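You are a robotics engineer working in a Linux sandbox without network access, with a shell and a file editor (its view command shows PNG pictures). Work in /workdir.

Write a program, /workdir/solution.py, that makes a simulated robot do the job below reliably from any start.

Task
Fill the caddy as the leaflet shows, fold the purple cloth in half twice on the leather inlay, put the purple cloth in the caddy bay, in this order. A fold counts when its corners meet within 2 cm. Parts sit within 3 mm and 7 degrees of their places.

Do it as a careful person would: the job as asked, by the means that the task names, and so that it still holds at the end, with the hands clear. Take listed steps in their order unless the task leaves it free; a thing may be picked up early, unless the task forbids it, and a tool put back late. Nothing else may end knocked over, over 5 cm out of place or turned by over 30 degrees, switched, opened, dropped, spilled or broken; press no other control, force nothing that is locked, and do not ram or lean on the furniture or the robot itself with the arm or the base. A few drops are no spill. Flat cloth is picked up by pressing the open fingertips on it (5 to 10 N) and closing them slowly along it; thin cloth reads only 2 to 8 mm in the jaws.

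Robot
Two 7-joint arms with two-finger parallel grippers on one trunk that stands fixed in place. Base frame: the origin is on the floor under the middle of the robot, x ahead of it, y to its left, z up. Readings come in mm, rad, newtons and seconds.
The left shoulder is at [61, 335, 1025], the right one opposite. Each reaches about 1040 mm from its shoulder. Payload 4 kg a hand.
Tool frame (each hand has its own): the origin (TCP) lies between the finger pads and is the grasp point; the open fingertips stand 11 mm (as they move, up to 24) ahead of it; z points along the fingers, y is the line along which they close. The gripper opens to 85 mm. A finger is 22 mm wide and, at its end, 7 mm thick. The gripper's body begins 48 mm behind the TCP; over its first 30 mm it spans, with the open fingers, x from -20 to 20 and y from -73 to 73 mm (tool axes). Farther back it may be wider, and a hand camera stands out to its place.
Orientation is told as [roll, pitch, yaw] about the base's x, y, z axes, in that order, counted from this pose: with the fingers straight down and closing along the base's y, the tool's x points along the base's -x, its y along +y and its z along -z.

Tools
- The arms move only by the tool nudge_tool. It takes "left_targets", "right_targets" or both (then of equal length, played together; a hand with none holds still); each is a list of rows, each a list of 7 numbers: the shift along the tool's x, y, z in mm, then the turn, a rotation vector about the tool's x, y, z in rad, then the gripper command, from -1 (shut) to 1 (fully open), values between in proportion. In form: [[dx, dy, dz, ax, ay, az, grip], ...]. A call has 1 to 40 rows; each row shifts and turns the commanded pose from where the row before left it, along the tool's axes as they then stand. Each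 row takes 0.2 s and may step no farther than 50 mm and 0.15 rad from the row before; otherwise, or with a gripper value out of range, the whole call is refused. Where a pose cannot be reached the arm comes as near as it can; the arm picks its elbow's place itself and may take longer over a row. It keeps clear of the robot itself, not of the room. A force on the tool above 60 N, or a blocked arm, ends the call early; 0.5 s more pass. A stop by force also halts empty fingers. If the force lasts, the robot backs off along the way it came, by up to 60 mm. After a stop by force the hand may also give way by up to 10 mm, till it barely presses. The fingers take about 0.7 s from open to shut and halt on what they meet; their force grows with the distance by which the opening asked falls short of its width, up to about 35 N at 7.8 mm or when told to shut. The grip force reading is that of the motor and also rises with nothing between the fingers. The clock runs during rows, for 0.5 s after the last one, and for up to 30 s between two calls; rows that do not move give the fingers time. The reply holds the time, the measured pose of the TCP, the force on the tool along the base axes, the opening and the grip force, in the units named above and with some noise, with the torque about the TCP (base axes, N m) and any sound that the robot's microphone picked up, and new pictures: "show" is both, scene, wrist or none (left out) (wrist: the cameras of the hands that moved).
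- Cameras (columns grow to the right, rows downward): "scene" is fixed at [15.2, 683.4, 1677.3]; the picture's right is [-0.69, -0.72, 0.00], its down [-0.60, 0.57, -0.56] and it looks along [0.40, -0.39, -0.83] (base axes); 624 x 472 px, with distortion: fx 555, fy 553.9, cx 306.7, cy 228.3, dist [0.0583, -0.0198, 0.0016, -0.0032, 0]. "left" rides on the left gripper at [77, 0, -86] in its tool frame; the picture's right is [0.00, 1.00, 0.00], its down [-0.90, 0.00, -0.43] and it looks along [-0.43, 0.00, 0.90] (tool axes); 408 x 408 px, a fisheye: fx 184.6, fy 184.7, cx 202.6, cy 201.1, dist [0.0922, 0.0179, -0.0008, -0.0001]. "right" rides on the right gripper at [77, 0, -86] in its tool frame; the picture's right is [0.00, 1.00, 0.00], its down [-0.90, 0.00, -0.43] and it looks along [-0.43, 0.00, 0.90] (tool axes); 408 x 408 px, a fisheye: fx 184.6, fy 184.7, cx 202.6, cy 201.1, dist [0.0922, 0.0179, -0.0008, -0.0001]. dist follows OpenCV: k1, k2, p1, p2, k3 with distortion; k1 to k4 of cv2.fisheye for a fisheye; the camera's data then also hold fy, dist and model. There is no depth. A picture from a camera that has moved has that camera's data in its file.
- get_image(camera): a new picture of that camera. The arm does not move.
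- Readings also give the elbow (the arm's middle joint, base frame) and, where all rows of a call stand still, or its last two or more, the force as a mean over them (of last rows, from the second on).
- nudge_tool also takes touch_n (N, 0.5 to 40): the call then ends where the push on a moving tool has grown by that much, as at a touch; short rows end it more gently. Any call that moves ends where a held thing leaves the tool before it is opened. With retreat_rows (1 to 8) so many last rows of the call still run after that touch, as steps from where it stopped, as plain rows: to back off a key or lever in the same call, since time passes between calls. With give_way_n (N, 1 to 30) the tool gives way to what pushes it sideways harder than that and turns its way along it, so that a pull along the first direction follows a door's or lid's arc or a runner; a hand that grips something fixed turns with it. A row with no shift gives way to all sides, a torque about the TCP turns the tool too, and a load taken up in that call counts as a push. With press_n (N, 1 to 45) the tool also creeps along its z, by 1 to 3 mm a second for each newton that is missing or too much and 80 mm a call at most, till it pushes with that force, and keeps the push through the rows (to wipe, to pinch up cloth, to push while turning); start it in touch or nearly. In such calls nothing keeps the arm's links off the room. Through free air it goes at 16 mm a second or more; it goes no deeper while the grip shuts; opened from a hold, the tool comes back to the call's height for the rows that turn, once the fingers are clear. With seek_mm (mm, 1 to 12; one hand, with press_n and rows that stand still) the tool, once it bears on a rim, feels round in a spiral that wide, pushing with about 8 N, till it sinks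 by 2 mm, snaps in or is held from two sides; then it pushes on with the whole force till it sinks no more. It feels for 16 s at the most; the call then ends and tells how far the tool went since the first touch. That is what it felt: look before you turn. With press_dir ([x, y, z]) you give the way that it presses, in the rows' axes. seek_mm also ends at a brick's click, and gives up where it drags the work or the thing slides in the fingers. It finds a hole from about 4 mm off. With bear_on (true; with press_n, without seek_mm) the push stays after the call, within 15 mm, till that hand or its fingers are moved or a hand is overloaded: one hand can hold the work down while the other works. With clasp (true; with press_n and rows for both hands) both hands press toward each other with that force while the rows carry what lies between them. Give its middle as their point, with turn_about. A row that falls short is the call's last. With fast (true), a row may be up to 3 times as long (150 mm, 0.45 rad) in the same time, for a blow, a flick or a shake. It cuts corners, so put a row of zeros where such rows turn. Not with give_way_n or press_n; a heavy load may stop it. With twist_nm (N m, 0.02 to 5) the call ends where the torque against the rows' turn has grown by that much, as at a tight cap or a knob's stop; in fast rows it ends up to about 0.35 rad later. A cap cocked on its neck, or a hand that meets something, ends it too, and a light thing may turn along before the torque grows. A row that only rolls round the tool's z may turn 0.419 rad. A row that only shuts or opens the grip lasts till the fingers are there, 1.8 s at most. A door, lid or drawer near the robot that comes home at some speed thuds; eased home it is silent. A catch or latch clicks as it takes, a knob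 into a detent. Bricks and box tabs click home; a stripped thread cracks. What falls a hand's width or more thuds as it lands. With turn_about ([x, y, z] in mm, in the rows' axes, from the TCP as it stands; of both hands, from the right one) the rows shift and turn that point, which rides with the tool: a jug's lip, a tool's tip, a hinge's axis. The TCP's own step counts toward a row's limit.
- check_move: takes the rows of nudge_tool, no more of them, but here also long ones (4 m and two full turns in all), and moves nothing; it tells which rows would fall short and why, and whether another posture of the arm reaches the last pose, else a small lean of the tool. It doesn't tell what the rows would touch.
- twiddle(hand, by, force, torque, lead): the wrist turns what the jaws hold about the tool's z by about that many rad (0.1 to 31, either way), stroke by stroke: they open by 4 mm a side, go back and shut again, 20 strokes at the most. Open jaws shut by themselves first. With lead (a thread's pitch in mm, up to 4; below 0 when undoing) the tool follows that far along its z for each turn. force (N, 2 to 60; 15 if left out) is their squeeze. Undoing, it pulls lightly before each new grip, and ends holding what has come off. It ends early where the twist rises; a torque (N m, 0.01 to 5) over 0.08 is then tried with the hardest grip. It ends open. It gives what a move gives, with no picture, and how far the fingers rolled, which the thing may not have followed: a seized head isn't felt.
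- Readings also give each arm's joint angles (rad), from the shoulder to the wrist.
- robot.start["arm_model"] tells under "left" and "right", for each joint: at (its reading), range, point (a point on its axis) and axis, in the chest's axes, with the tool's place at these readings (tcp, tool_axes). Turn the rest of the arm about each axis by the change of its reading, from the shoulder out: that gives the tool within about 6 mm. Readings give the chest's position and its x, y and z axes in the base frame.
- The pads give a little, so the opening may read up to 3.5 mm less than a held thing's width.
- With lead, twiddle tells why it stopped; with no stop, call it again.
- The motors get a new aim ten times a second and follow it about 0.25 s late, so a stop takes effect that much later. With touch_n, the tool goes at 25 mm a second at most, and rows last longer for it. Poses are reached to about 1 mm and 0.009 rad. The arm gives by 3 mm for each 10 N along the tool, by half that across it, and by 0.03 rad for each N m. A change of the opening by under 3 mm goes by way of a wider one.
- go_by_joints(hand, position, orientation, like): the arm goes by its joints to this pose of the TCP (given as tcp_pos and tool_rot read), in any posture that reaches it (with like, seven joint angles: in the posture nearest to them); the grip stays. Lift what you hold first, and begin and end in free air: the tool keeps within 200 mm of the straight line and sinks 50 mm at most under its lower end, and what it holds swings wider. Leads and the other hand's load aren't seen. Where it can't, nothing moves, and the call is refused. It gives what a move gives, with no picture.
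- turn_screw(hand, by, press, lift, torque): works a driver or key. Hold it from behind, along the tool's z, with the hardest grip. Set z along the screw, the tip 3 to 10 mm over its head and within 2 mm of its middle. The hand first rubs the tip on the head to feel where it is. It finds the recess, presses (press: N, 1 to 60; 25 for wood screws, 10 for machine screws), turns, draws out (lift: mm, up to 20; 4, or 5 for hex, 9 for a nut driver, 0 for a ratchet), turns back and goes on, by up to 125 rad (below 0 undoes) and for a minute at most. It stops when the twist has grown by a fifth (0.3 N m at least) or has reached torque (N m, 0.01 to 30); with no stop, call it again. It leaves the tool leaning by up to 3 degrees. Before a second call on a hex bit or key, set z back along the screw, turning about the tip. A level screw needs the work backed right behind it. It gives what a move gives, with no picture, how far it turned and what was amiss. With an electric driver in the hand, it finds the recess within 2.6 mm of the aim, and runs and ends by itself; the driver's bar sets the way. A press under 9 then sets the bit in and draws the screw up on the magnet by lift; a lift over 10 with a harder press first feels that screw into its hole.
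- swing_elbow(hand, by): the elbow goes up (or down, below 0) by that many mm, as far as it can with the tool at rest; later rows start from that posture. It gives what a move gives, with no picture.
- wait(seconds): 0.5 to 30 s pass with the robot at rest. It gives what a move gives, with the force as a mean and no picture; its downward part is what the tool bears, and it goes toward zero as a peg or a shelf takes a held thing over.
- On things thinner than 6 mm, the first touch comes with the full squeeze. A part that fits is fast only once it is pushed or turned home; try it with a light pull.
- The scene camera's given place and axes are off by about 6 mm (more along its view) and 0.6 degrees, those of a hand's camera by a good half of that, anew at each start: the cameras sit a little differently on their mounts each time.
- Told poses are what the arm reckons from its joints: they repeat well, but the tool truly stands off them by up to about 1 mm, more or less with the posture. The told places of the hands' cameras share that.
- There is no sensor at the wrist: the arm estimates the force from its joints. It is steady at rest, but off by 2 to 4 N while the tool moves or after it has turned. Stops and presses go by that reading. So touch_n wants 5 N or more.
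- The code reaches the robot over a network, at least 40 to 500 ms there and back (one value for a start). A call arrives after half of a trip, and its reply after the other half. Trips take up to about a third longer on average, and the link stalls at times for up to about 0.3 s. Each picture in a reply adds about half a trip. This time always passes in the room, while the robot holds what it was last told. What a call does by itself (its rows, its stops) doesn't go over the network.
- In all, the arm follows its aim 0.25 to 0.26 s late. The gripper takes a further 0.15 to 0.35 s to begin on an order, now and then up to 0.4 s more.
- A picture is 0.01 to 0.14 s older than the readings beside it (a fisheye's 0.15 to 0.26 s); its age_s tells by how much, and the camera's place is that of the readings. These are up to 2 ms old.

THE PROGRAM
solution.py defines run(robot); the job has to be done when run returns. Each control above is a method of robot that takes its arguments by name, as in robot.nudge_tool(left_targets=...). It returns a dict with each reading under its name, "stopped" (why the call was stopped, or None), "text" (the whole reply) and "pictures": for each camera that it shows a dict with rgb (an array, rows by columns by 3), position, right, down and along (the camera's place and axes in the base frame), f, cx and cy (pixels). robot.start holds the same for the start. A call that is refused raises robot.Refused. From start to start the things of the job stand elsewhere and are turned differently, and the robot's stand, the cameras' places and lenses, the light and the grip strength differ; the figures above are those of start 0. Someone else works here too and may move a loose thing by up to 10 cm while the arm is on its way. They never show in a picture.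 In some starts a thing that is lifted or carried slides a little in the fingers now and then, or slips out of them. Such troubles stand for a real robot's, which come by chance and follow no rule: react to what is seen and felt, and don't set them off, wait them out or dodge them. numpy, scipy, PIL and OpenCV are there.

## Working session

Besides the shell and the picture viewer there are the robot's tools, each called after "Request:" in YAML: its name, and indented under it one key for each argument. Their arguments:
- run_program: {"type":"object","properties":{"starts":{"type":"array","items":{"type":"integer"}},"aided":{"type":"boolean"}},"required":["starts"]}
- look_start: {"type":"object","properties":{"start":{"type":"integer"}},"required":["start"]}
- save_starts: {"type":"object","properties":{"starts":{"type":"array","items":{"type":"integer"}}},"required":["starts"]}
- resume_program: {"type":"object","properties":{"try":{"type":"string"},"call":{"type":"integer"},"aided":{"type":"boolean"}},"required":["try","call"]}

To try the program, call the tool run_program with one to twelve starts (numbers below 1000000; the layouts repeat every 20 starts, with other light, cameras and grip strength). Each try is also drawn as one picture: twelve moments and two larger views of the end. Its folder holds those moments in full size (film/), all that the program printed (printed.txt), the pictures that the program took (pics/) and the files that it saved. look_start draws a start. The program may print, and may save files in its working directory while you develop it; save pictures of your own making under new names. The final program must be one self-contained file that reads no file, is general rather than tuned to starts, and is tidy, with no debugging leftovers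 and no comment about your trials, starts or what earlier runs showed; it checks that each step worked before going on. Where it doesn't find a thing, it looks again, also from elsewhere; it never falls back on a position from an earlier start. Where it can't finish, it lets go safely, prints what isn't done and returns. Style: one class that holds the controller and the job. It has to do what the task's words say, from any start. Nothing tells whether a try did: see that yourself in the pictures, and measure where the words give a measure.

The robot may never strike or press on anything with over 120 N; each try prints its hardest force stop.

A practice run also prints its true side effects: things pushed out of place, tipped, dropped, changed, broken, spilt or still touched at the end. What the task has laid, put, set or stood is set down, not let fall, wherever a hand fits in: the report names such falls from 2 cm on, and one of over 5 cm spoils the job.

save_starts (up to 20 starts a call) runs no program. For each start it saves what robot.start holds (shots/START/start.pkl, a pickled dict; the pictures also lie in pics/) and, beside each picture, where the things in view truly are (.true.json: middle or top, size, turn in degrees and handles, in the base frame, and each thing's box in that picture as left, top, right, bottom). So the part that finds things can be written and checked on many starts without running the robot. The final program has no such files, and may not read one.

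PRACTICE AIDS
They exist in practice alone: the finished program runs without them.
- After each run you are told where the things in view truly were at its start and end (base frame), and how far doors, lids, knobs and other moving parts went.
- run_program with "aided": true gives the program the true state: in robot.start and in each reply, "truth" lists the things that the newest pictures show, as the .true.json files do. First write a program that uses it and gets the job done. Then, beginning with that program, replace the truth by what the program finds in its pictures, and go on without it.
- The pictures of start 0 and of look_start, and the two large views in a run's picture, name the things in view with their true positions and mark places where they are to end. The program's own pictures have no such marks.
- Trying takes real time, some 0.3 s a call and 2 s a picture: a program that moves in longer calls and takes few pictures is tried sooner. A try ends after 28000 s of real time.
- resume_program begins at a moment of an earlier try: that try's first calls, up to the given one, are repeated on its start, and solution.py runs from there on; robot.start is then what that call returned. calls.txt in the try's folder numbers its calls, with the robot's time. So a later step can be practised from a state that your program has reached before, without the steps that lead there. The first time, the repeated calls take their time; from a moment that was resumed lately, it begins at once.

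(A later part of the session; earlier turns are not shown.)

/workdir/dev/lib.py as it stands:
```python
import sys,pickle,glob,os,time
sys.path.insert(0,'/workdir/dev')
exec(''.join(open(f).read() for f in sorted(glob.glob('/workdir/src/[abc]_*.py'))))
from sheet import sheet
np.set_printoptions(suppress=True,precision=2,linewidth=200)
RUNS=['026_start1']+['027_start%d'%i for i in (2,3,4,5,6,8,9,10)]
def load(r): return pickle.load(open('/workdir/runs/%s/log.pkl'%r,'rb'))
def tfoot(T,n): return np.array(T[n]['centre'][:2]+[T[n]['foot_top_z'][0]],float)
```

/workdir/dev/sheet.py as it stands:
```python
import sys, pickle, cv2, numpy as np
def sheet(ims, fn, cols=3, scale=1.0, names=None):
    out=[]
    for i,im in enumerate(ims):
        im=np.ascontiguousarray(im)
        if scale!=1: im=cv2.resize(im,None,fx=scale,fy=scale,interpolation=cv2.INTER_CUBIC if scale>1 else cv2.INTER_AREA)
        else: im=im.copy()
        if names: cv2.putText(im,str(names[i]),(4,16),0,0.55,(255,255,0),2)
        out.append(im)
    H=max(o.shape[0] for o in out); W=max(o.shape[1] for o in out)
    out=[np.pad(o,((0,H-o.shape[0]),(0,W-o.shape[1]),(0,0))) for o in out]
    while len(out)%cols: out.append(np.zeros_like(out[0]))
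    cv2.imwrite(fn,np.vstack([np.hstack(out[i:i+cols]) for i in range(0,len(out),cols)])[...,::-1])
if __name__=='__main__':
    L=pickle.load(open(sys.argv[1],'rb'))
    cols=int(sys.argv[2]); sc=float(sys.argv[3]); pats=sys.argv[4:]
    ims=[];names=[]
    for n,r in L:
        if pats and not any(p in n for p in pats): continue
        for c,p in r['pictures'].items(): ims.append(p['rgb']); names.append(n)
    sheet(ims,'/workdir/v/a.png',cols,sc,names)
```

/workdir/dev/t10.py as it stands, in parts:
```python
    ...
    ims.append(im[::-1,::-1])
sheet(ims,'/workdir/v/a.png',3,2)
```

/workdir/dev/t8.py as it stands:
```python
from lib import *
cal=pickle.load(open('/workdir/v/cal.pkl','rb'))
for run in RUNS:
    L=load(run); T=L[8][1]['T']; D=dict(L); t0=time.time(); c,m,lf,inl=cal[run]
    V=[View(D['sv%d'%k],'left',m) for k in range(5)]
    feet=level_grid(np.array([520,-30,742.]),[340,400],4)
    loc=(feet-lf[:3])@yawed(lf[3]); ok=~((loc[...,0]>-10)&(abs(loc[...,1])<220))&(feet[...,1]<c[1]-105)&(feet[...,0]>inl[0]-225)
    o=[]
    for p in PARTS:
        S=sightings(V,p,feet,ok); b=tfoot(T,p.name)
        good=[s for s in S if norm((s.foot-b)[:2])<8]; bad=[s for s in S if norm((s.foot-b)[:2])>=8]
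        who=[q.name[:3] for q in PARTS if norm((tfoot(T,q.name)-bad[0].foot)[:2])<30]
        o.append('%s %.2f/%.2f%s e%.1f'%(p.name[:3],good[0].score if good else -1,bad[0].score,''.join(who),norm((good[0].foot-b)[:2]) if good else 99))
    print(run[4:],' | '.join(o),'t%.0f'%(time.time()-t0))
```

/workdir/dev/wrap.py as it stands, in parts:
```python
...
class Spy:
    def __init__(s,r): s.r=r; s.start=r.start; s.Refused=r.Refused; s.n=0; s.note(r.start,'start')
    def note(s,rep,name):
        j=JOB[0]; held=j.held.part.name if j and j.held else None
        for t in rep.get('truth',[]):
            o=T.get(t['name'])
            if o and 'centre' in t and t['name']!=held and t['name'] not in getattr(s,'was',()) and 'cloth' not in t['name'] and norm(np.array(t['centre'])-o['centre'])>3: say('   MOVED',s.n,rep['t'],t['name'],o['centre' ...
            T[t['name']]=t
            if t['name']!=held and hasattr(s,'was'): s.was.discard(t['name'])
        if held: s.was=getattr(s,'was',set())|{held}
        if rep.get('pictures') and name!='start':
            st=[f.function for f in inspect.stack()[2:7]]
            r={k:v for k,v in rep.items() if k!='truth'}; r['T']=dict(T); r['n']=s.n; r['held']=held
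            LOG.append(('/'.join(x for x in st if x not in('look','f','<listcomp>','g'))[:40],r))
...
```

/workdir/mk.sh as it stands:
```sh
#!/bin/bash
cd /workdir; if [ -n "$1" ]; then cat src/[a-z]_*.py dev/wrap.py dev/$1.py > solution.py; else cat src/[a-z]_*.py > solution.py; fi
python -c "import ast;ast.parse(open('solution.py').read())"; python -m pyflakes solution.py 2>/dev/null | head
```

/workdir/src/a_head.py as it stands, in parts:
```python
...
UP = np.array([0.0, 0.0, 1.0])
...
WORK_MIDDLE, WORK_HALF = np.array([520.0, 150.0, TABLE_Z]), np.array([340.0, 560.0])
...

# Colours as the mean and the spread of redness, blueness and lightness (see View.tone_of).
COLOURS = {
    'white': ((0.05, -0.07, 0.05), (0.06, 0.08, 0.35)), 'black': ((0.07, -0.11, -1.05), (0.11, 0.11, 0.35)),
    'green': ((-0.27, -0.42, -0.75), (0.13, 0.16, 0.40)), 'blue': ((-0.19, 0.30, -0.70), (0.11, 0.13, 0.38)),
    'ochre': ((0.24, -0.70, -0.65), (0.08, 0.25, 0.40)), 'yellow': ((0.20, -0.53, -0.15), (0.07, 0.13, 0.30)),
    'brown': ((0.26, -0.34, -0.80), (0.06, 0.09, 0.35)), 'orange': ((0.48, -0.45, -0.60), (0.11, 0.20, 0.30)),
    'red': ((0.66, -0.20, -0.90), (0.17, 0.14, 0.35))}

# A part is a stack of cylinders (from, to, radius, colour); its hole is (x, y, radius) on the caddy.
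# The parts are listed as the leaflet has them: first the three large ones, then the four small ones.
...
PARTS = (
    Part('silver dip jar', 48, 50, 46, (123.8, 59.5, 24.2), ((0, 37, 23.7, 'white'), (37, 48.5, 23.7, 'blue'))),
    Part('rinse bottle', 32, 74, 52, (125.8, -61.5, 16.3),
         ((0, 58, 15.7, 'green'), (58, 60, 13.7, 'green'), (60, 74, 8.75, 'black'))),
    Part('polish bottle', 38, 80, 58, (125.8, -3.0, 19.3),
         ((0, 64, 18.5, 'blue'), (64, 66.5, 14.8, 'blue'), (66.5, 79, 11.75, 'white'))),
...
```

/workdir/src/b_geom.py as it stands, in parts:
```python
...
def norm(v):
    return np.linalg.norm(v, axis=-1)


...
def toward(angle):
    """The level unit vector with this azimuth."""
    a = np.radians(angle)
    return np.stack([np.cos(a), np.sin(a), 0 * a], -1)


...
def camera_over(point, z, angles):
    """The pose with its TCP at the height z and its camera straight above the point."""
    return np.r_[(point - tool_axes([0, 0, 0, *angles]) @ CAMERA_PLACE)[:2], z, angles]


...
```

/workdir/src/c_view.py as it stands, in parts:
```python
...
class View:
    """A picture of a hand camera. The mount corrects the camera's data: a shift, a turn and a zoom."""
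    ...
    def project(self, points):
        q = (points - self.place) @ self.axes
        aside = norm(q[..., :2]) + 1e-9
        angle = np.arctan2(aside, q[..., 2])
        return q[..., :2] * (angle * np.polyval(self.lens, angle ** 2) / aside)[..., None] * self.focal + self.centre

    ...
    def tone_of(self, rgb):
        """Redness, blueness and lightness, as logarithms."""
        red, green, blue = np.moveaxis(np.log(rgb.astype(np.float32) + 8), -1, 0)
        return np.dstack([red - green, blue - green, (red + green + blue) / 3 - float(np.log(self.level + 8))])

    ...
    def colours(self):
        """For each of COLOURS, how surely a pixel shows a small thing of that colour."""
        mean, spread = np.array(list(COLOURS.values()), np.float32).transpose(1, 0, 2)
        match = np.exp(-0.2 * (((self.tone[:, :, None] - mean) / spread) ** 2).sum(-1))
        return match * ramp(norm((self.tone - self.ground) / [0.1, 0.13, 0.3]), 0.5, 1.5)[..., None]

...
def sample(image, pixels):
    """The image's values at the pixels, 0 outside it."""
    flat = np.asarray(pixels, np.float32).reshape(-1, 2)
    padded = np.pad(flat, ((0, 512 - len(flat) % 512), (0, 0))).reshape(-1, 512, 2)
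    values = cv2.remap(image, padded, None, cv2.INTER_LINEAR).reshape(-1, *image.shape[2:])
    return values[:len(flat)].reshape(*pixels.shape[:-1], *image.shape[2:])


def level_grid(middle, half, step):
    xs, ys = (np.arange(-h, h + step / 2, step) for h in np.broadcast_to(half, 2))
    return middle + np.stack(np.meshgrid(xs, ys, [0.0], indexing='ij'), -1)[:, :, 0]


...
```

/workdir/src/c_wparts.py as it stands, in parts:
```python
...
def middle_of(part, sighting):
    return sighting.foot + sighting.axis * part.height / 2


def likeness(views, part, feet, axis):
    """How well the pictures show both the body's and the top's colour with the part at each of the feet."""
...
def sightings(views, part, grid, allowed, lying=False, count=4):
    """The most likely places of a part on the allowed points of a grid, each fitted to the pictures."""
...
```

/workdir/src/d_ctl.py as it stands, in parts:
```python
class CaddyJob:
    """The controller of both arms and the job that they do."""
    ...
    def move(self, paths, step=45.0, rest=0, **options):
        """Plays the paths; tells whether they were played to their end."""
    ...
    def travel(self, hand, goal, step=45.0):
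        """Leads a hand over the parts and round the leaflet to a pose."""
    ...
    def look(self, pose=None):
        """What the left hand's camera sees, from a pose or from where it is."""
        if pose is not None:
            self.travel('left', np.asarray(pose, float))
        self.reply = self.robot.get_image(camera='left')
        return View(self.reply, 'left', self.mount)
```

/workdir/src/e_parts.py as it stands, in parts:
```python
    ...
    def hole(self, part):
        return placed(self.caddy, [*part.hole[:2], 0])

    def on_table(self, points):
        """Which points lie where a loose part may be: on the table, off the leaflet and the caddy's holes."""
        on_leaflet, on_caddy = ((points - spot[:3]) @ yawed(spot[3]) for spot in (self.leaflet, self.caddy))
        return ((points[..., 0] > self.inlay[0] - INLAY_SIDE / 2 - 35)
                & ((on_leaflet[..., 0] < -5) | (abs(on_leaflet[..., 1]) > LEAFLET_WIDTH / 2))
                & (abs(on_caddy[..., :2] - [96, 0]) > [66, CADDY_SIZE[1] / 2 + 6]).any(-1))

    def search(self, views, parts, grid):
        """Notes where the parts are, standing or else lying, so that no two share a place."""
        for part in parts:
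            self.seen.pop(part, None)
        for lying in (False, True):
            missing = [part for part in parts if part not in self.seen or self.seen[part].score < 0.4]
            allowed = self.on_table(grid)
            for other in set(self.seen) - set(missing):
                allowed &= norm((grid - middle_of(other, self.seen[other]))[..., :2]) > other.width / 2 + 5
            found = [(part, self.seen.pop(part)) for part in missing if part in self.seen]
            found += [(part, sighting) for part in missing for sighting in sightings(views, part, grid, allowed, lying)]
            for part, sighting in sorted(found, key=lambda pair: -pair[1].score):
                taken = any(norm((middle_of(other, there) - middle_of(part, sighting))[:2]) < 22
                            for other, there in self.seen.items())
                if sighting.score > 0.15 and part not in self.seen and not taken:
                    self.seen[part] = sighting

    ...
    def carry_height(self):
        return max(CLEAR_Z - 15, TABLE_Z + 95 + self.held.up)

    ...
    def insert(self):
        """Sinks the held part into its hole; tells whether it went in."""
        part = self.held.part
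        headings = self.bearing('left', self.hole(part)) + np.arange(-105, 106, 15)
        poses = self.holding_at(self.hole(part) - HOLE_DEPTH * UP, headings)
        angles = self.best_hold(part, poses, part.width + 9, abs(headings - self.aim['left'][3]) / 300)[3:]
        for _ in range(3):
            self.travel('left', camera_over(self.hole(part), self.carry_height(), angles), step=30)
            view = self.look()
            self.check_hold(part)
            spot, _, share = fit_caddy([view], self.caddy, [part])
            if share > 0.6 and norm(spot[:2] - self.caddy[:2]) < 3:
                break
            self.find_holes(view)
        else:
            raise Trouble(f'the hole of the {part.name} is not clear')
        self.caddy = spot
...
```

```bash
cd /workdir; sed -i "s/s.n=0; s.note/s.n=0; s.was=set(); s.note/; s/getattr(s,'was',())/s.was/; s/ and hasattr(s,'was')//; s/s.was=getattr(s,'was',set())|{held}/s.was.add(held)/" dev/wrap.py; ./mk.sh m1
```

```text
(no output)
```

Request:
run_program:
  starts: [31]
  aided: true

```text
start 31: the program crashed; ended at 17 s after 6 calls; force stops 0; side effects: none; picture: runs/029_start31/film.png
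truly, at the start (base frame, mm): silver dip jar middle [406.0, -244.0, 765.0], turned 44.0 degrees; polish bottle middle [510.0, -1.0, 781.0], turned 64.0 degrees; rinse bottle middle [758.0, -111.0, 777.0], turned 111.0 degrees; rouge stick middle [654.0, 27.0, 769.0], turned 37.0 degrees; swab tube middle [457.0, -152.0, 776.0], turned -178.0 degrees; wax stick middle [318.0, -88.0, 770.0], turned 23.0 degrees; dusting brush middle [612.0, -152.0, 780.0], turned -75.0 degrees; purple cloth middle [494.0, 92.0, 740.0], its own corners [[373.0, 228.0, 741.0], [357.0, -21.0, 741.0], [609.0, -39.0, 741.0], [624.0, 209.0, 742.0]], 100% lying open; leather inlay top [520.0, 130.0, 740.0], turned -90.0 degrees; caddy bay top [458.0, 420.0, 745.0], turned -90.0 degrees; caddy middle [515.0, 420.0, 754.0], turned -90.0 degrees; grey goods tray middle [515.0, -145.0, 745.0], turned -90.0 degrees; silver care set leaflet middle [855.0, 161.0, 873.0], turned -93.0 degrees
truly, at the end (base frame, mm): silver dip jar middle [406.0, -244.0, 765.0], turned 44.0 degrees; polish bottle middle [510.0, -1.0, 781.0], turned 64.0 degrees; rinse bottle middle [758.0, -111.0, 777.0], turned 111.0 degrees; rouge stick middle [654.0, 27.0, 769.0], turned 37.0 degrees; swab tube middle [457.0, -152.0, 776.0], turned -178.0 degrees; wax stick middle [318.0, -88.0, 770.0], turned 23.0 degrees; dusting brush middle [612.0, -152.0, 780.0], turned -75.0 degrees; purple cloth middle [494.0, 92.0, 740.0], its own corners [[373.0, 228.0, 741.0], [357.0, -21.0, 741.0], [609.0, -39.0, 741.0], [624.0, 209.0, 742.0]], 100% lying open; leather inlay top [520.0, 130.0, 740.0], turned -90.0 degrees; caddy bay top [458.0, 420.0, 745.0], turned -90.0 degrees; caddy middle [515.0, 420.0, 754.0], turned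 -90.0 degrees
, in g
    try: out=old(self,*a,**k)
             ~~~^^^^^^^^^^^^^
  File "solution.py", line 638, in survey
    views += [self.look([x, y, 1060, self.bearing('left', [x, y, 0]) / 2, 25, 0]) for x, y in stations]
              ~~~~~~~~~^^^^^^^^^^^^^^^^^^^^^^^^^^^^^^^^^^^^^^^^^^^^^^^^^^^^^^^^^^
  File "solution.py", line 627, in look
    return View(self.reply, 'left', self.mount)
  File "solution.py", line 184, in __init__
    self.tcp, self.tool = np.array(reply[hand + '_tcp_pos']), self.told @ CAMERA_TURN.T
                                   ~~~~~^^^^^^^^^^^^^^^^^^^
KeyError: 'left_tcp_pos'

Traceback (most recent call last):
  File "solution.py", line 953, in run
    say('end',j.robot.n,j.reply['t'])
                        ~~~~~~~^^^^^
KeyError: 't'
```

```bash
cd /workdir; cut -c1-230 runs/029_start31/notes.txt
```

```text
   joints right 3 [-1.14, 0.188, -0.702, 1.67, 0.052, 1.168, 0.443]
Traceback (most recent call last):
  File "solution.py", line 951, in run
    try: main(j)
         ~~~~^^^
  File "solution.py", line 957, in main
    j.survey(); j.fill_caddy()
    ~~~~~~~~^^
  File "solution.py", line 935, in g
    try: out=old(self,*a,**k)
             ~~~^^^^^^^^^^^^^
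  File "solution.py", line 638, in survey
    views += [self.look([x, y, 1060, self.bearing('left', [x, y, 0]) / 2, 25, 0]) for x, y in stations]
              ~~~~~~~~~^^^^^^^^^^^^^^^^^^^^^^^^^^^^^^^^^^^^^^^^^^^^^^^^^^^^^^^^^^
  File "solution.py", line 627, in look
    return View(self.reply, 'left', self.mount)
  File "solution.py", line 184, in __init__
    self.tcp, self.tool = np.array(reply[hand + '_tcp_pos']), self.told @ CAMERA_TURN.T
                                   ~~~~~^^^^^^^^^^^^^^^^^^^
KeyError: 'left_tcp_pos'
```

```bash
cd /workdir; python - <<'E'
s=open('/workdir/src/d_ctl.py').read()
s=s.replace("        self.reply = self.robot.get_image(camera='left')\n","        self.move({'left': [self.aim['left']]}, show='wrist')\n")
open('/workdir/src/d_ctl.py','w').write(s)
E
./mk.sh m1
```

```text
(no output)
```

Request:
run_program:
  starts: [31]
  aided: true

```text
start 31: the program ran to its end; ended at 436 s after 217 calls; force stops 0; side effects: none; picture: runs/030_start31/film.png
truly, at the start (base frame, mm): silver dip jar middle [406.0, -244.0, 765.0], turned 44.0 degrees; polish bottle middle [510.0, -1.0, 781.0], turned 64.0 degrees; rinse bottle middle [758.0, -111.0, 777.0], turned 111.0 degrees; rouge stick middle [654.0, 27.0, 769.0], turned 37.0 degrees; swab tube middle [457.0, -152.0, 776.0], turned -178.0 degrees; wax stick middle [318.0, -88.0, 770.0], turned 23.0 degrees; dusting brush middle [612.0, -152.0, 780.0], turned -75.0 degrees; purple cloth middle [494.0, 92.0, 740.0], its own corners [[373.0, 228.0, 741.0], [357.0, -21.0, 741.0], [609.0, -39.0, 741.0], [624.0, 209.0, 742.0]], 100% lying open; leather inlay top [520.0, 130.0, 740.0], turned -90.0 degrees; caddy bay top [458.0, 420.0, 745.0], turned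 -90.0 degrees; caddy middle [515.0, 420.0, 754.0], turned -90.0 degrees; grey goods tray middle [515.0, -145.0, 745.0], turned -90.0 degrees; silver care set leaflet middle [855.0, 161.0, 873.0], turned -93.0 degrees
truly, at the end (base frame, mm): silver dip jar middle [639.0, 480.0, 770.0], turned 41.0 degrees; polish bottle middle [641.0, 417.0, 785.0], turned 18.0 degrees; rinse bottle middle [642.0, 358.0, 782.0], turned 115.0 degrees; rouge stick middle [581.0, 487.0, 774.0], turned 36.0 degrees; swab tube middle [581.0, 438.0, 777.0], turned 154.0 degrees; wax stick middle [582.0, 394.0, 775.0], turned 58.0 degrees; dusting brush middle [580.0, 352.0, 781.0], turned -107.0 degrees; purple cloth middle [494.0, 92.0, 740.0], its own corners [[373.0, 228.0, 741.0], [357.0, -21.0, 741.0], [609.0, -39.0, 741.0], [624.0, 209.0, 742.0]], 100% lying open; leather inlay top [520.0, 130.0, 740.0], turned -90.0 degrees; caddy bay top [458.0, 420.0, 745.0], turned -90.0 degrees; grey goods tray middle [515.0, -145.0, 745.0], turned -90.0 degrees; caddy middle [515.0, 420.0, 754.0], turned -90.0 degrees; silver care set leaflet middle [855.0, 161.0, 873.0], turned -93.0 degrees
Looking again: the hole of the rinse bottle is not clear.
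```

```bash
cd /workdir; cut -c1-230 runs/030_start31/notes.txt
```

```text
   joints right 3 [-1.14, 0.188, -0.702, 1.67, 0.052, 1.168, 0.443]
   find_holes 16 [513.1 420.3 767.5   0. ]
survey 16 [522. 130. 740.   0.] [760. 160. 740.  -2.] [515.2 420.4 767.5  -0. ] [ 2.1 -0.2  4.9 -4.   1.2  1.  -0.5]
scan 28 dus 1.13 e0 sil 0.84 e0 rin 0.66 e1 pol 0.45 e1 wax 0.42 e1 swa 0.39 e0 rou 0.28 e1
silver 40 t103 score 0.45 8.1 err [ -0.4   0.  -95.2] pose [-29.   10.1] hold [10.   0.2 46.5] w 47.6 q [-0.6  0.6  1.2 -0.9]
      in True 49 [-31.1   9.9] [515.4 420.6 767.5  -0. ]
rinse  59 t140 score 0.48 7.8 err [ -0.4  -1.1 -95.3] pose [-2.5 39.9] hold [40.  -0.2 55. ] w 31.6 q [-0.1  0.8  0.8 -1.1]
   find_holes 61 [515.5 420.4 767.5  -0. ]
   find_holes 63 [515.4 420.9 767.5  -0. ]
   find_holes 65 [515.4 420.9 767.5  -0. ]
   TROUBLE in insert 65 the hole of the rinse bottle is not clear
      set down 70 [581.1 130.2 869.8   8.6  40.1   0. ]
scan 86 dus 1.14 e0 rin 0.49 e0 pol 0.47 e0 wax 0.45 e0 swa 0.41 e0 rou 0.23 e1
rinse  98 t220 score 0.30 6.9 err [ -0.2   0.1 -96.3] pose [-6.5  0. ] hold [ 0.  -0.1 52.3] w 31.6 q [-0.6  0.4  1.2 -0.6]
      in True 105 [-12.9   0. ] [515.5 420.1 767.5  -0. ]
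polish 117 t252 score 0.50 7.2 err [ -0.5   0.1 -97.2] pose [-21.5  -0.1] hold [ 0.   0.2 58.2] w 38.0 q [-0.6  0.4  1.2 -0.6]
      in True 126 [-66.9   0. ] [515.4 420.4 767.5  -0. ]
rouge  146 t303 score 0.28 7.3 err [  1.3  -1.3 -97.2] pose [-12.4  10. ] hold [10.   0.6 51.6] w 26.8 q [-0.5  0.5  1.1 -0.6]
      in True 155 [-13.9  10.2] [515.1 420.8 767.5  -0. ]
wax st 164 t337 score 0.50 8.1 err [ -0.9   0.3 -96.8] pose [-28.3  -0.1] hold [ 0.  -0.5 50.6] w 18.9 q [-0.6  0.4  1.  -0.9]
      in True 173 [6.5 0.2] [514.8 420.2 767.5  -0. ]
swab t 183 t373 score 0.34 6.8 err [ -0.1  -0.7 -93.1] pose [-20.7  -0.1] hold [ 0.   0.4 51.8] w 22.8 q [-0.5  0.4  1.3 -0.7]
      in True 192 [-48.9   0.2] [515.1 420.6 767.5  -0. ]
dustin 204 t412 score 1.07 9.7 err [  1.    0.4 -94.2] pose [-26.4  20.1] hold [20.   0.2 62. ] w 17.9 q [-0.4  0.6  1.  -0.6]
      in True 213 [-58.   20.3] [515.3 419.7 767.5  -0. ]
end 217 435.9
```

```bash
cd /workdir; python - <<'E'
s=open('/workdir/src/e_parts.py').read()
s=s.replace("""            self.travel('left', camera_over(self.hole(part), self.carry_height(), angles), step=30)
""","""            behind = self.hole(part) - (77 + angles[1] / 2) * toward(angles[0])
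            self.travel('left', np.r_[behind[:2], self.carry_height(), angles], step=30)
""")
open('/workdir/src/e_parts.py','w').write(s)
E
cat > dev/t13.py <<'E'
from lib import *
run=sys.argv[1]; p=[q for q in PARTS if q.name.startswith(sys.argv[2])][0]
L=load(run); st=pickle.load(open('/workdir/runs/%s/state.pkl'%run,'rb')); ims=[]
lo,hi=map(int,sys.argv[3:5])
for t,r in L:
    if not lo<=r['n']<=hi or p.name not in r['T']: continue
    v=View(r,'left',st['mount']); b=tfoot(r['T'],p.name); u=v.project(b+[0,0,35])
    if sample(v.clear,u[None])[0]<.5: continue
    h=int(55*185/norm(v.place-b)); x0,y0=np.clip(u-h,0,408-2*h).astype(int)
    k=[list(COLOURS).index(p.bands[i][3]) for i in (0,-1)]
    e=np.dstack([v.colours[...,k[0]],v.colours[...,k[1]],(1-v.clear)*.6])*255
    for a in (v.rgb,e): ims.append(cv2.resize(a[y0:y0+2*h,x0:x0+2*h].astype(np.uint8),(140,140),interpolation=cv2.INTER_NEAREST))
    print(r['n'],t[:12],likeness([v],p,b[None],UP),sample(v.tone,v.project(b+[[0,0,3],[0,0,p.height]])).ravel())
sheet(ims,'/workdir/v/a.png',8)
E
python dev/t13.py 030_start31 rou 17 28 >/dev/null; python dev/t13.py 030_start31 rou 120 146
```

```text
128 move/locate/ [0.24] [ 1.01 -0.43 -1.31  0.1  -0.41  0.25]
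130 move/locate/ [0.36] [ 0.17 -0.14 -0.06  0.11 -0.45  0.23]
132 move/locate/ [0.29] [ 0.31 -0.24 -0.89  0.16 -0.55 -0.2 ]
134 move/locate/ [0.33] [ 0.26 -0.62 -0.63  0.2  -0.57 -0.41]
136 move/locate/ [0.31] [ 0.99 -0.38 -1.3   0.11 -0.41  0.24]
138 move/locate/ [0.37] [ 0.18 -0.14 -0.08  0.1  -0.45  0.22]
140 move/grasp/s [0.29] [ 0.34 -0.6  -0.77  0.22 -0.64 -0.58]
```

View /workdir/v/a.png

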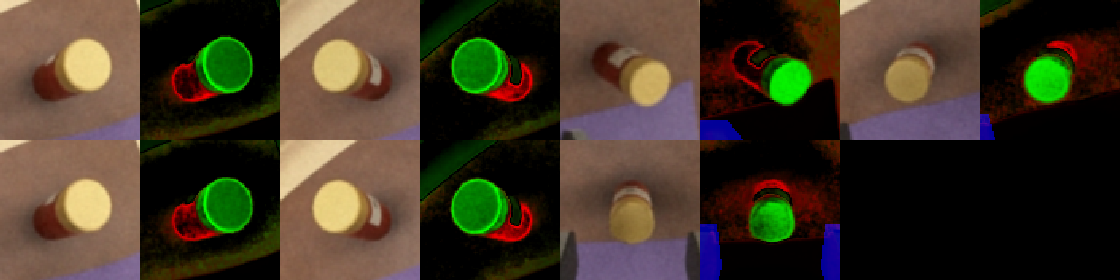

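```bash
cd /workdir; python - <<'E'
s=open('/workdir/src/a_head.py').read()
a=s.index("# Colours as"); b=s.index("# A part is a stack")
s=s[:a]+'''# Each colour ranges from a pale tone to a deep one: redness, blueness and lightness, as in View.tone_of.
COLOURS = {
    'white': ((0.0, 0.0, 0.5), (0.1, -0.12, -0.3)), 'black': ((0.05, -0.08, -0.7), (0.1, -0.16, -1.7)),
    'green': ((-0.17, -0.32, -0.4), (-0.45, -0.58, -1.3)), 'blue': ((-0.12, 0.24, -0.4), (-0.3, 0.48, -1.2)),
    'ochre': ((0.22, -0.55, -0.35), (0.27, -1.15, -1.0)), 'yellow': ((0.1, -0.44, 0.25), (0.24, -0.68, -0.55)),
    'brown': ((0.24, -0.3, -0.45), (0.3, -0.48, -1.3)), 'orange': ((0.45, -0.38, -0.4), (0.68, -0.95, -1.0)),
    'red': ((0.56, -0.14, -0.7), (1.05, -0.45, -1.35))}
TONE_SPREAD = np.array([0.08, 0.1, 0.25], np.float32)

'''+s[b:]
open('/workdir/src/a_head.py','w').write(s)
s=open('/workdir/src/c_view.py').read()
a=s.index("        mean, spread = "); b=s.index("        return match *")
s=s[:a]+'''        pale, deep = np.array(list(COLOURS.values()), np.float32).transpose(1, 0, 2)
        off, span = (self.tone[:, :, None] - pale) / TONE_SPREAD, (deep - pale) / TONE_SPREAD
        along = np.clip((off * span).sum(-1) / (span * span).sum(-1), 0, 1)
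        match = np.exp(-0.25 * ((off - along[..., None] * span) ** 2).sum(-1))
'''+s[b:]
open('/workdir/src/c_view.py','w').write(s)
E
cat > dev/t14.py <<'E'
from lib import *
exec(open('/workdir/src/d_ctl.py').read()+open('/workdir/src/e_parts.py').read())
# evaluates scan and locate groups of wrapped runs
for run in sys.argv[1:]:
    L=load(run); st=pickle.load(open('/workdir/runs/%s/state.pkl'%run,'rb'))
    j=CaddyJob.__new__(CaddyJob); j.__dict__.update(st)
    def report(V,T,p,grid):
        c=np.array(T[p.name]['centre']); ok=j.on_table(grid)
        for q in PARTS:
            if q is not p and q.name in T: ok&=norm((grid-T[q.name]['centre'])[...,:2])>q.width/2+5
        S=sightings(V,p,grid,ok); Y=sightings(V,p,grid,ok,True) if grid.shape[0]<100 else []
        d=lambda s:norm((middle_of(p,s)-c)[:2])
        g=max([s.score for s in S if d(s)<6],default=-1); b=max([s.score for s in S if d(s)>=6],default=0); y=max([s.score for s in Y],default=0)
        return '%s %.2f/%.2f/%.2f%s'%(p.name[:3],g,b,y,'!!' if g<1.3*max(b,y,.2) else '')
    sc=[r for t,r in L if 'scan' in t][:6]; V=[View(r,'left',st['mount']) for r in sc]; T=sc[-1]['T']
    print(run,'scan',*[report(V,T,p,level_grid(WORK_MIDDLE+2*UP,WORK_HALF,4.)) for p in PARTS])
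    o=[]
    for i,(t,r) in enumerate(L):
        if t.startswith('move/grasp') and 'locate' in L[i-1][0]:
            V=[View(x,'left',st['mount']) for _,x in L[i-2:i]]; T=r['T']
            p=min([q for q in PARTS if q.name in T],key=lambda q:norm(np.array(T[q.name]['centre'][:2])-r['left_tcp_pos'][:2]))
            o.append(report(V,T,p,level_grid(np.r_[T[p.name]['centre'][:2],742],130,4.)))
    print('     close',*o)
E
python dev/t14.py 030_start31; python dev/t8.py
```

```text
030_start31 scan sil 0.87/0.03/0.00 rin 0.59/0.21/0.00 pol 0.46/0.10/0.00 rou 0.51/0.05/0.00 wax 0.61/0.12/0.00 swa 0.44/0.18/0.00 dus 1.16/0.12/0.00
     close sil 0.48/0.01/0.20 rin 0.44/0.05/0.09 rin 0.21/0.08/0.04!! pol 0.61/0.03/0.10 rou 0.64/0.07/0.08 wax 0.70/0.09/0.12 swa 0.38/0.09/0.15 dus 1.12/0.07/0.11
start1 sil 0.37/0.11pol e0.9 | rin 0.46/0.06 e1.2 | pol 0.77/0.07sil e0.9 | rou 0.48/0.06 e2.2 | wax 1.04/0.11rou e1.8 | swa 0.48/0.08rou e1.0 | dus 0.35/0.30 e1.4 t4
start2 sil 0.46/0.21pol e0.4 | rin 0.45/0.10dus e1.1 | pol 0.86/0.17sil e1.3 | rou 0.68/0.07 e3.8 | wax 0.65/0.14 e0.8 | swa 0.82/0.23dus e1.0 | dus 1.17/0.17 e0.8 t5
start3 sil 1.16/0.09pol e1.2 | rin 0.72/0.10 e1.5 | pol 0.76/0.24sil e2.0 | rou 0.45/0.07 e3.0 | wax 0.84/0.15 e1.5 | swa 0.59/0.23 e0.6 | dus 1.24/0.20 e1.6 t5
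start4 sil 0.74/0.11pol e0.7 | rin 0.50/0.09 e1.4 | pol 1.01/0.17sil e1.2 | rou 0.72/0.05 e0.9 | wax 0.84/0.15 e1.1 | swa 0.64/0.29rou e1.1 | dus 1.20/0.09 e0.7 t4
start5 sil 0.75/0.17pol e0.9 | rin 0.52/0.10 e0.7 | pol 0.67/0.09sil e0.7 | rou 0.46/0.11 e1.7 | wax 1.19/0.12 e0.8 | swa 0.59/0.17wax e1.5 | dus 0.21/0.15 e0.8 t4
start6 sil 0.49/0.17pol e0.3 | rin 0.54/0.08wax e0.4 | pol 0.59/0.18sil e0.7 | rou 0.40/0.04 e0.2 | wax 0.55/0.13 e0.5 | swa 0.72/0.14dus e0.7 | dus 1.16/0.12 e0.1 t4
start8 sil 1.14/0.13pol e0.5 | rin 0.50/0.06 e0.9 | pol 0.66/0.18sil e0.4 | rou 1.06/0.04 e0.9 | wax 0.99/0.20 e0.8 | swa 1.00/0.21 e1.0 | dus 1.28/0.48 e0.1 t4
start9 sil 0.53/0.37 e1.9 | rin 0.49/0.14 e1.7 | pol 0.51/0.13swa e1.5 | rou 0.74/0.09swa e2.4 | wax 0.61/0.23 e2.2 | swa 0.71/0.16 e4.9 | dus 0.51/0.31 e3.7 t5
start10 sil 0.82/0.12pol e1.3 | rin 0.98/0.09 e2.1 | pol 0.79/0.17sil e0.5 | rou 0.71/0.08 e1.7 | wax 0.71/0.18 e1.4 | swa 0.35/0.24dus e1.0 | dus 1.33/0.17wax e1.8 t4
```

```bash
cd /workdir; sed -i 's/sighting.score > 0.15 and/sighting.score > 0.13 and/' src/e_parts.py; ./mk.sh m1
```

```text
(no output)
```

Request:
run_program:
  starts: [133,134,135,136,137,138]
  aided: true

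```text
start 133: the program ran to its end; ended at 89 s after 41 calls; force stops 0; side effects: care dip is still touched; pressed on wallx+ with the arm or base; picture: runs/031_start133/film.png
truly, at the start (base frame, mm): silver dip jar middle [680.0, -125.0, 769.0], turned -64.0 degrees; polish bottle middle [631.0, 55.0, 781.0], turned 125.0 degrees; rinse bottle middle [483.0, -107.0, 781.0], turned -26.0 degrees; rouge stick middle [540.0, 14.0, 770.0], turned -177.0 degrees; swab tube middle [478.0, -269.0, 772.0], turned -116.0 degrees; wax stick middle [524.0, -43.0, 770.0], turned -87.0 degrees; dusting brush middle [588.0, -163.0, 780.0], turned 57.0 degrees; purple cloth middle [572.0, 129.0, 740.0], its own corners [[444.0, 259.0, 741.0], [439.0, 10.0, 741.0], [692.0, 3.0, 741.0], [696.0, 252.0, 742.0]], 100% lying open; leather inlay top [570.0, 130.0, 740.0], turned -90.0 degrees; caddy bay top [508.0, 420.0, 745.0], turned -90.0 degrees; grey goods tray middle [565.0, -145.0, 745.0], turned -90.0 degrees; caddy middle [565.0, 420.0, 754.0], turned -90.0 degrees
truly, at the end (base frame, mm): silver dip jar middle [633.0, 524.0, 862.0], turned -46.0 degrees; polish bottle middle [631.0, 55.0, 781.0], turned 125.0 degrees; rinse bottle middle [483.0, -107.0, 781.0], turned -26.0 degrees; rouge stick middle [540.0, 14.0, 770.0], turned -177.0 degrees; swab tube middle [478.0, -269.0, 772.0], turned -116.0 degrees; wax stick middle [524.0, -43.0, 770.0], turned -87.0 degrees; dusting brush middle [588.0, -163.0, 780.0], turned 57.0 degrees; purple cloth middle [572.0, 129.0, 740.0], its own corners [[444.0, 259.0, 741.0], [439.0, 10.0, 741.0], [692.0, 3.0, 741.0], [696.0, 252.0, 742.0]], 100% lying open; leather inlay top [570.0, 130.0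, 740.0], turned -90.0 degrees; caddy bay top [508.0, 420.0, 745.0], turned -90.0 degrees; caddy middle [565.0, 420.0, 754.0], turned -90.0 degrees; silver care set leaflet middle [897.0, 182.0, 873.0], turned -75.0 degrees
Looking again: the left hand did not get there: stopped in row 26 (left hand): the arm was blocked (upper arm on something outside); the commanded pose is now the measured one.
step=30)
    ~~~~~~~~~~~^^^^^^^^^^^^^^^^^^^^^^^^^^^^^^^^^^^^^^^^^^^^^^^^^^^^^^^^^^^^^^
  File "solution.py", line 615, in travel
    self.go(hand, first, np.r_[middle, goal[6:]], last, goal[:6], step=step)
    ~~~~~~~^^^^^^^^^^^^^^^^^^^^^^^^^^^^^^^^^^^^^^^^^^^^^^^^^^^^^^^^^^^^^^^^^
  File "solution.py", line 583, in go
    raise Trouble(f"the {hand} hand did not get there: {self.reply['stopped'] or 'out of reach'}")
<run_path>.Trouble: the left hand did not get there: stopped in row 3 (left hand): the arm was blocked (upper arm on something outside); the commanded pose is now the measured one

start 134: the program ran to its end; ended at 786 s after 347 calls; force stops 0; side effects: none; picture: runs/031_start134/film.png
truly, at the start (base frame, mm): silver dip jar middle [587.0, -10.0, 769.0], turned 104.0 degrees; polish bottle middle [395.0, 129.0, 780.0], turned -13.0 degrees; rinse bottle middle [385.0, -154.0, 777.0], turned -41.0 degrees; rouge stick middle [385.0, -31.0, 773.0], turned -124.0 degrees; swab tube middle [678.0, 152.0, 773.0], turned 112.0 degrees; wax stick middle [397.0, 48.0, 770.0], turned 135.0 degrees; dusting brush middle [556.0, -199.0, 776.0], turned 35.0 degrees; purple cloth middle [583.0, 237.0, 740.0], its own corners [[432.0, 340.0, 741.0], [477.0, 95.0, 741.0], [725.0, 138.0, 741.0], [680.0, 382.0, 742.0]], 100% lying open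; leather inlay top [520.0, 230.0, 740.0], turned -90.0 degrees; caddy bay top [458.0, 520.0, 745.0], turned -90.0 degrees; caddy middle [515.0, 520.0, 754.0], turned -90.0 degrees; grey goods tray middle [487.0, -45.0, 745.0], turned -90.0 degrees; silver care set leaflet middle [876.0, 356.0, 873.0], turned -79.0 degrees
truly, at the end (base frame, mm): silver dip jar middle [638.0, 580.0, 770.0], turned 100.0 degrees; polish bottle middle [640.0, 517.0, 785.0], turned -54.0 degrees; rinse bottle middle [641.0, 458.0, 782.0], turned -47.0 degrees; rouge stick middle [581.0, 586.0, 774.0], turned -94.0 degrees; swab tube middle [581.0, 538.0, 777.0], turned 60.0 degrees; wax stick middle [581.0, 494.0, 775.0], turned 163.0 degrees; dusting brush middle [580.0, 452.0, 781.0], turned 141.0 degrees; purple cloth middle [583.0, 237.0, 740.0], its own corners [[432.0, 340.0, 741.0], [477.0, 95.0, 741.0], [725.0, 138.0, 741.0], [680.0, 382.0, 742.0]], 100% lying open; leather inlay top [520.0, 230.0, 740.0], turned -90.0 degrees; caddy bay top [458.0, 520.0, 745.0], turned -90.0 degrees; grey goods tray middle [487.0, -45.0, 745.0], turned -90.0 degrees; caddy middle [515.0, 520.0, 754.0], turned -90.0 degrees; silver care set leaflet middle [876.0, 356.0, 873.0], turned -79.0 degrees
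Looking again: the rouge stick has moved.
Looking again: the rouge stick has moved.
Looking again: the rouge stick has moved.
Looking again: the rouge stick has moved.
Looking again: the rouge stick has moved.
Looking again: the rouge stick has moved.

start 135: the program ran to its end; ended at 883 s after 358 calls; force stops 0; side effects: none; picture: runs/031_start135/film.png
truly, at the start (base frame, mm): silver dip jar middle [502.0, 5.0, 769.0], turned 61.0 degrees; polish bottle middle [650.0, 26.0, 784.0], turned 7.0 degrees; rinse bottle middle [617.0, 127.0, 777.0], turned -65.0 degrees; rouge stick middle [482.0, -117.0, 769.0], turned -63.0 degrees; swab tube middle [736.0, 159.0, 772.0], turned -126.0 degrees; wax stick middle [383.0, -112.0, 770.0], turned -124.0 degrees; dusting brush middle [826.0, -25.0, 776.0], turned -106.0 degrees; purple cloth middle [571.0, 279.0, 740.0], its own corners [[443.0, 409.0, 741.0], [439.0, 160.0, 741.0], [692.0, 153.0, 741.0], [696.0, 402.0, 742.0]], 100% lying open; leather inlay top [570.0, 280.0, 740.0], turned -90.0 degrees; caddy bay top [508.0, 570.0, 745.0], turned -90.0 degrees; caddy middle [565.0, 570.0, 754.0], turned -90.0 degrees
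truly, at the end (base frame, mm): silver dip jar middle [689.0, 630.0, 770.0], turned 62.0 degrees; polish bottle middle [691.0, 567.0, 785.0], turned 92.0 degrees; rinse bottle middle [692.0, 508.0, 782.0], turned -59.0 degrees; rouge stick middle [631.0, 636.0, 774.0], turned -63.0 degrees; swab tube middle [631.0, 588.0, 777.0], turned -177.0 degrees; wax stick middle [632.0, 543.0, 775.0], turned -93.0 degrees; dusting brush middle [826.0, -25.0, 776.0], turned -106.0 degrees; purple cloth middle [571.0, 279.0, 740.0], its own corners [[443.0, 409.0, 741.0], [439.0, 160.0, 741.0], [692.0, 153.0, 741.0], [696.0, 402.0, 742.0]], 100% lying open; leather inlay top [570.0, 280.0, 740.0], turned -90.0 degrees; caddy middle [565.0, 570.0, 754.0], turned -90.0 degrees
Looking again: the dusting brush is not where it was.
Looking again: the dusting brush is not where it was.
Looking again: the dusting brush is not where it was.
Looking again: the dusting brush is not where it was.
Looking again: the dusting brush is not where it was.
Looking again: the dusting brush is not where it was.
Looking again: the dusting brush is not where it was.
Looking again: the dusting brush is not where it was.
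Traceback (most recent call last):
  File "solution.py", line 955, in run
    try: main(j)
         ~~~~^^^
  File "solution.py", line 961, in main
    j.survey(); j.fill_caddy()
                ~~~~~~~~~~~~^^
  File "solution.py", line 902, in fill_caddy
    raise Trouble('not all parts went in')
<run_path>.Trouble: not all parts went in

start 136: the program ran to its end; ended at 388 s after 178 calls; force stops 0; side effects: none; picture: runs/031_start136/film.png
truly, at the start (base frame, mm): silver dip jar middle [483.0, 123.0, 766.0], turned -135.0 degrees; polish bottle middle [252.0, -200.0, 780.0], turned 82.0 degrees; rinse bottle middle [217.0, -3.0, 777.0], turned -152.0 degrees; rouge stick middle [424.0, -99.0, 773.0], turned -164.0 degrees; swab tube middle [366.0, -126.0, 776.0], turned -33.0 degrees; wax stick middle [339.0, -217.0, 770.0], turned -46.0 degrees; dusting brush middle [591.0, -97.0, 776.0], turned -91.0 degrees; purple cloth middle [465.0, 148.0, 740.0], its own corners [[348.0, 289.0, 741.0], [324.0, 41.0, 741.0], [575.0, 14.0, 741.0], [599.0, 262.0, 742.0]], 100% lying open; leather inlay top [420.0, 180.0, 740.0], turned -90.0 degrees; caddy bay top [359.0, 470.0, 745.0], turned -90.0 degrees; grey goods tray middle [415.0, -95.0, 745.0], turned -90.0 degrees; caddy middle [415.0, 470.0, 754.0], turned -90.0 degrees; silver care set leaflet middle [759.0, 250.0, 873.0], turned -87.0 degrees
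truly, at the end (base frame, mm): silver dip jar middle [539.0, 530.0, 770.0], turned -131.0 degrees; polish bottle middle [541.0, 467.0, 785.0], turned 48.0 degrees; rinse bottle middle [542.0, 408.0, 782.0], turned -153.0 degrees; rouge stick middle [481.0, 536.0, 774.0], turned 168.0 degrees; swab tube middle [481.0, 489.0, 777.0], turned -62.0 degrees; wax stick middle [480.0, 443.0, 775.0], turned 2.0 degrees; dusting brush middle [481.0, 401.0, 781.0], turned -118.0 degrees; purple cloth middle [465.0, 148.0, 740.0], its own corners [[348.0, 289.0, 741.0], [324.0, 41.0, 741.0], [575.0, 14.0, 741.0], [599.0, 262.0, 742.0]], 100% lying open; leather inlay top [420.0, 180.0, 740.0], turned -90.0 degrees; caddy bay top [359.0, 470.0, 745.0], turned -90.0 degrees; grey goods tray middle [415.0, -95.0, 745.0], turned -90.0 degrees; caddy middle [415.0, 470.0, 754.0], turned -90.0 degrees; silver care set leaflet middle [759.0, 250.0, 873.0], turned -87.0 degrees

start 137: the program ran to its end; ended at 330 s after 164 calls; force stops 0; side effects: none; picture: runs/031_start137/film.png
truly, at the start (base frame, mm): silver dip jar middle [531.0, -311.0, 765.0], turned -129.0 degrees; polish bottle middle [401.0, -23.0, 780.0], turned -32.0 degrees; rinse bottle middle [547.0, -178.0, 781.0], turned -175.0 degrees; rouge stick middle [419.0, -255.0, 769.0], turned 90.0 degrees; swab tube middle [602.0, 51.0, 773.0], turned -86.0 degrees; wax stick middle [486.0, -134.0, 774.0], turned 136.0 degrees; dusting brush middle [370.0, -214.0, 776.0], turned -137.0 degrees; purple cloth middle [622.0, 128.0, 740.0], its own corners [[473.0, 234.0, 741.0], [513.0, -12.0, 741.0], [762.0, 25.0, 741.0], [722.0, 271.0, 742.0]], 100% lying open; leather inlay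 top [570.0, 130.0, 740.0], turned -90.0 degrees; caddy bay top [509.0, 420.0, 745.0], turned -90.0 degrees; grey goods tray middle [565.0, -145.0, 745.0], turned -90.0 degrees; caddy middle [565.0, 420.0, 754.0], turned -90.0 degrees
truly, at the end (base frame, mm): silver dip jar middle [689.0, 480.0, 770.0], turned -122.0 degrees; polish bottle middle [692.0, 417.0, 785.0], turned -83.0 degrees; rinse bottle middle [691.0, 358.0, 782.0], turned 158.0 degrees; rouge stick middle [630.0, 486.0, 774.0], turned 103.0 degrees; swab tube middle [631.0, 438.0, 777.0], turned -123.0 degrees; wax stick middle [631.0, 393.0, 775.0], turned 159.0 degrees; dusting brush middle [631.0, 351.0, 781.0], turned -61.0 degrees; purple cloth middle [622.0, 128.0, 740.0], its own corners [[473.0, 234.0, 741.0], [513.0, -12.0, 741.0], [762.0, 25.0, 741.0], [722.0, 271.0, 742.0]], 100% lying open; leather inlay top [570.0, 130.0, 740.0], turned -90.0 degrees; caddy bay top [509.0, 420.0, 745.0], turned -90.0 degrees; grey goods tray middle [565.0, -145.0, 745.0], turned -90.0 degrees; caddy middle [565.0, 420.0, 754.0], turned -90.0 degrees; silver care set leaflet middle [914.0, 248.0, 873.0], turned -81.0 degrees

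start 138: the program ran to its end; ended at 673 s after 311 calls; force stops 0; side effects: none; picture: runs/031_start138/film.png
truly, at the start (base frame, mm): silver dip jar middle [577.0, -83.0, 769.0], turned -129.0 degrees; polish bottle middle [362.0, 93.0, 780.0], turned -129.0 degrees; rinse bottle middle [401.0, -248.0, 777.0], turned -95.0 degrees; rouge stick middle [362.0, 11.0, 769.0], turned 98.0 degrees; swab tube middle [316.0, -90.0, 772.0], turned -141.0 degrees; wax stick middle [657.0, -76.0, 774.0], turned -151.0 degrees; dusting brush middle [529.0, -172.0, 776.0], turned 33.0 degrees; purple cloth middle [566.0, 131.0, 740.0], its own corners [[402.0, 212.0, 741.0], [480.0, -24.0, 741.0], [721.0, 52.0, 741.0], [643.0, 289.0, 742.0]], 100% lying open; leather inlay top [520.0, 180.0, 740.0], turned -90.0 degrees; caddy bay top [459.0, 470.0, 745.0], turned -90.0 degrees; grey goods tray middle [515.0, -95.0, 745.0], turned -90.0 degrees; caddy middle [515.0, 470.0, 754.0], turned -90.0 degrees; silver care set leaflet middle [861.0, 183.0, 873.0], turned -82.0 degrees
truly, at the end (base frame, mm): silver dip jar middle [640.0, 530.0, 770.0], turned -132.0 degrees; polish bottle middle [641.0, 466.0, 785.0], turned -167.0 degrees; rinse bottle middle [641.0, 408.0, 782.0], turned -79.0 degrees; rouge stick middle [362.0, 11.0, 769.0], turned 98.0 degrees; swab tube middle [316.0, -90.0, 772.0], turned -141.0 degrees; wax stick middle [657.0, -76.0, 774.0], turned -151.0 degrees; dusting brush middle [529.0, -172.0, 776.0], turned 33.0 degrees; purple cloth middle [566.0, 131.0, 740.0], its own corners [[402.0, 212.0, 741.0], [480.0, -24.0, 741.0], [721.0, 52.0, 741.0], [643.0, 289.0, 742.0]], 100% lying open; leather inlay top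 [520.0, 180.0, 740.0], turned -90.0 degrees; caddy bay top [459.0, 470.0, 745.0], turned -90.0 degrees; caddy middle [515.0, 470.0, 754.0], turned -90.0 degrees
Looking again: the rouge stick has moved.
Looking again: the rouge stick has moved.
Looking again: the rouge stick has moved.
Looking again: the rouge stick has moved.
Looking again: the rouge stick has moved.
Looking again: the rouge stick has moved.
Looking again: the rouge stick has moved.
Looking again: the rouge stick has moved.
Traceback (most recent call last):
  File "solution.py", line 955, in run
    try: main(j)
         ~~~~^^^
  File "solution.py", line 961, in main
    j.survey(); j.fill_caddy()
                ~~~~~~~~~~~~^^
  File "solution.py", line 902, in fill_caddy
    raise Trouble('not all parts went in')
<run_path>.Trouble: not all parts went in
```

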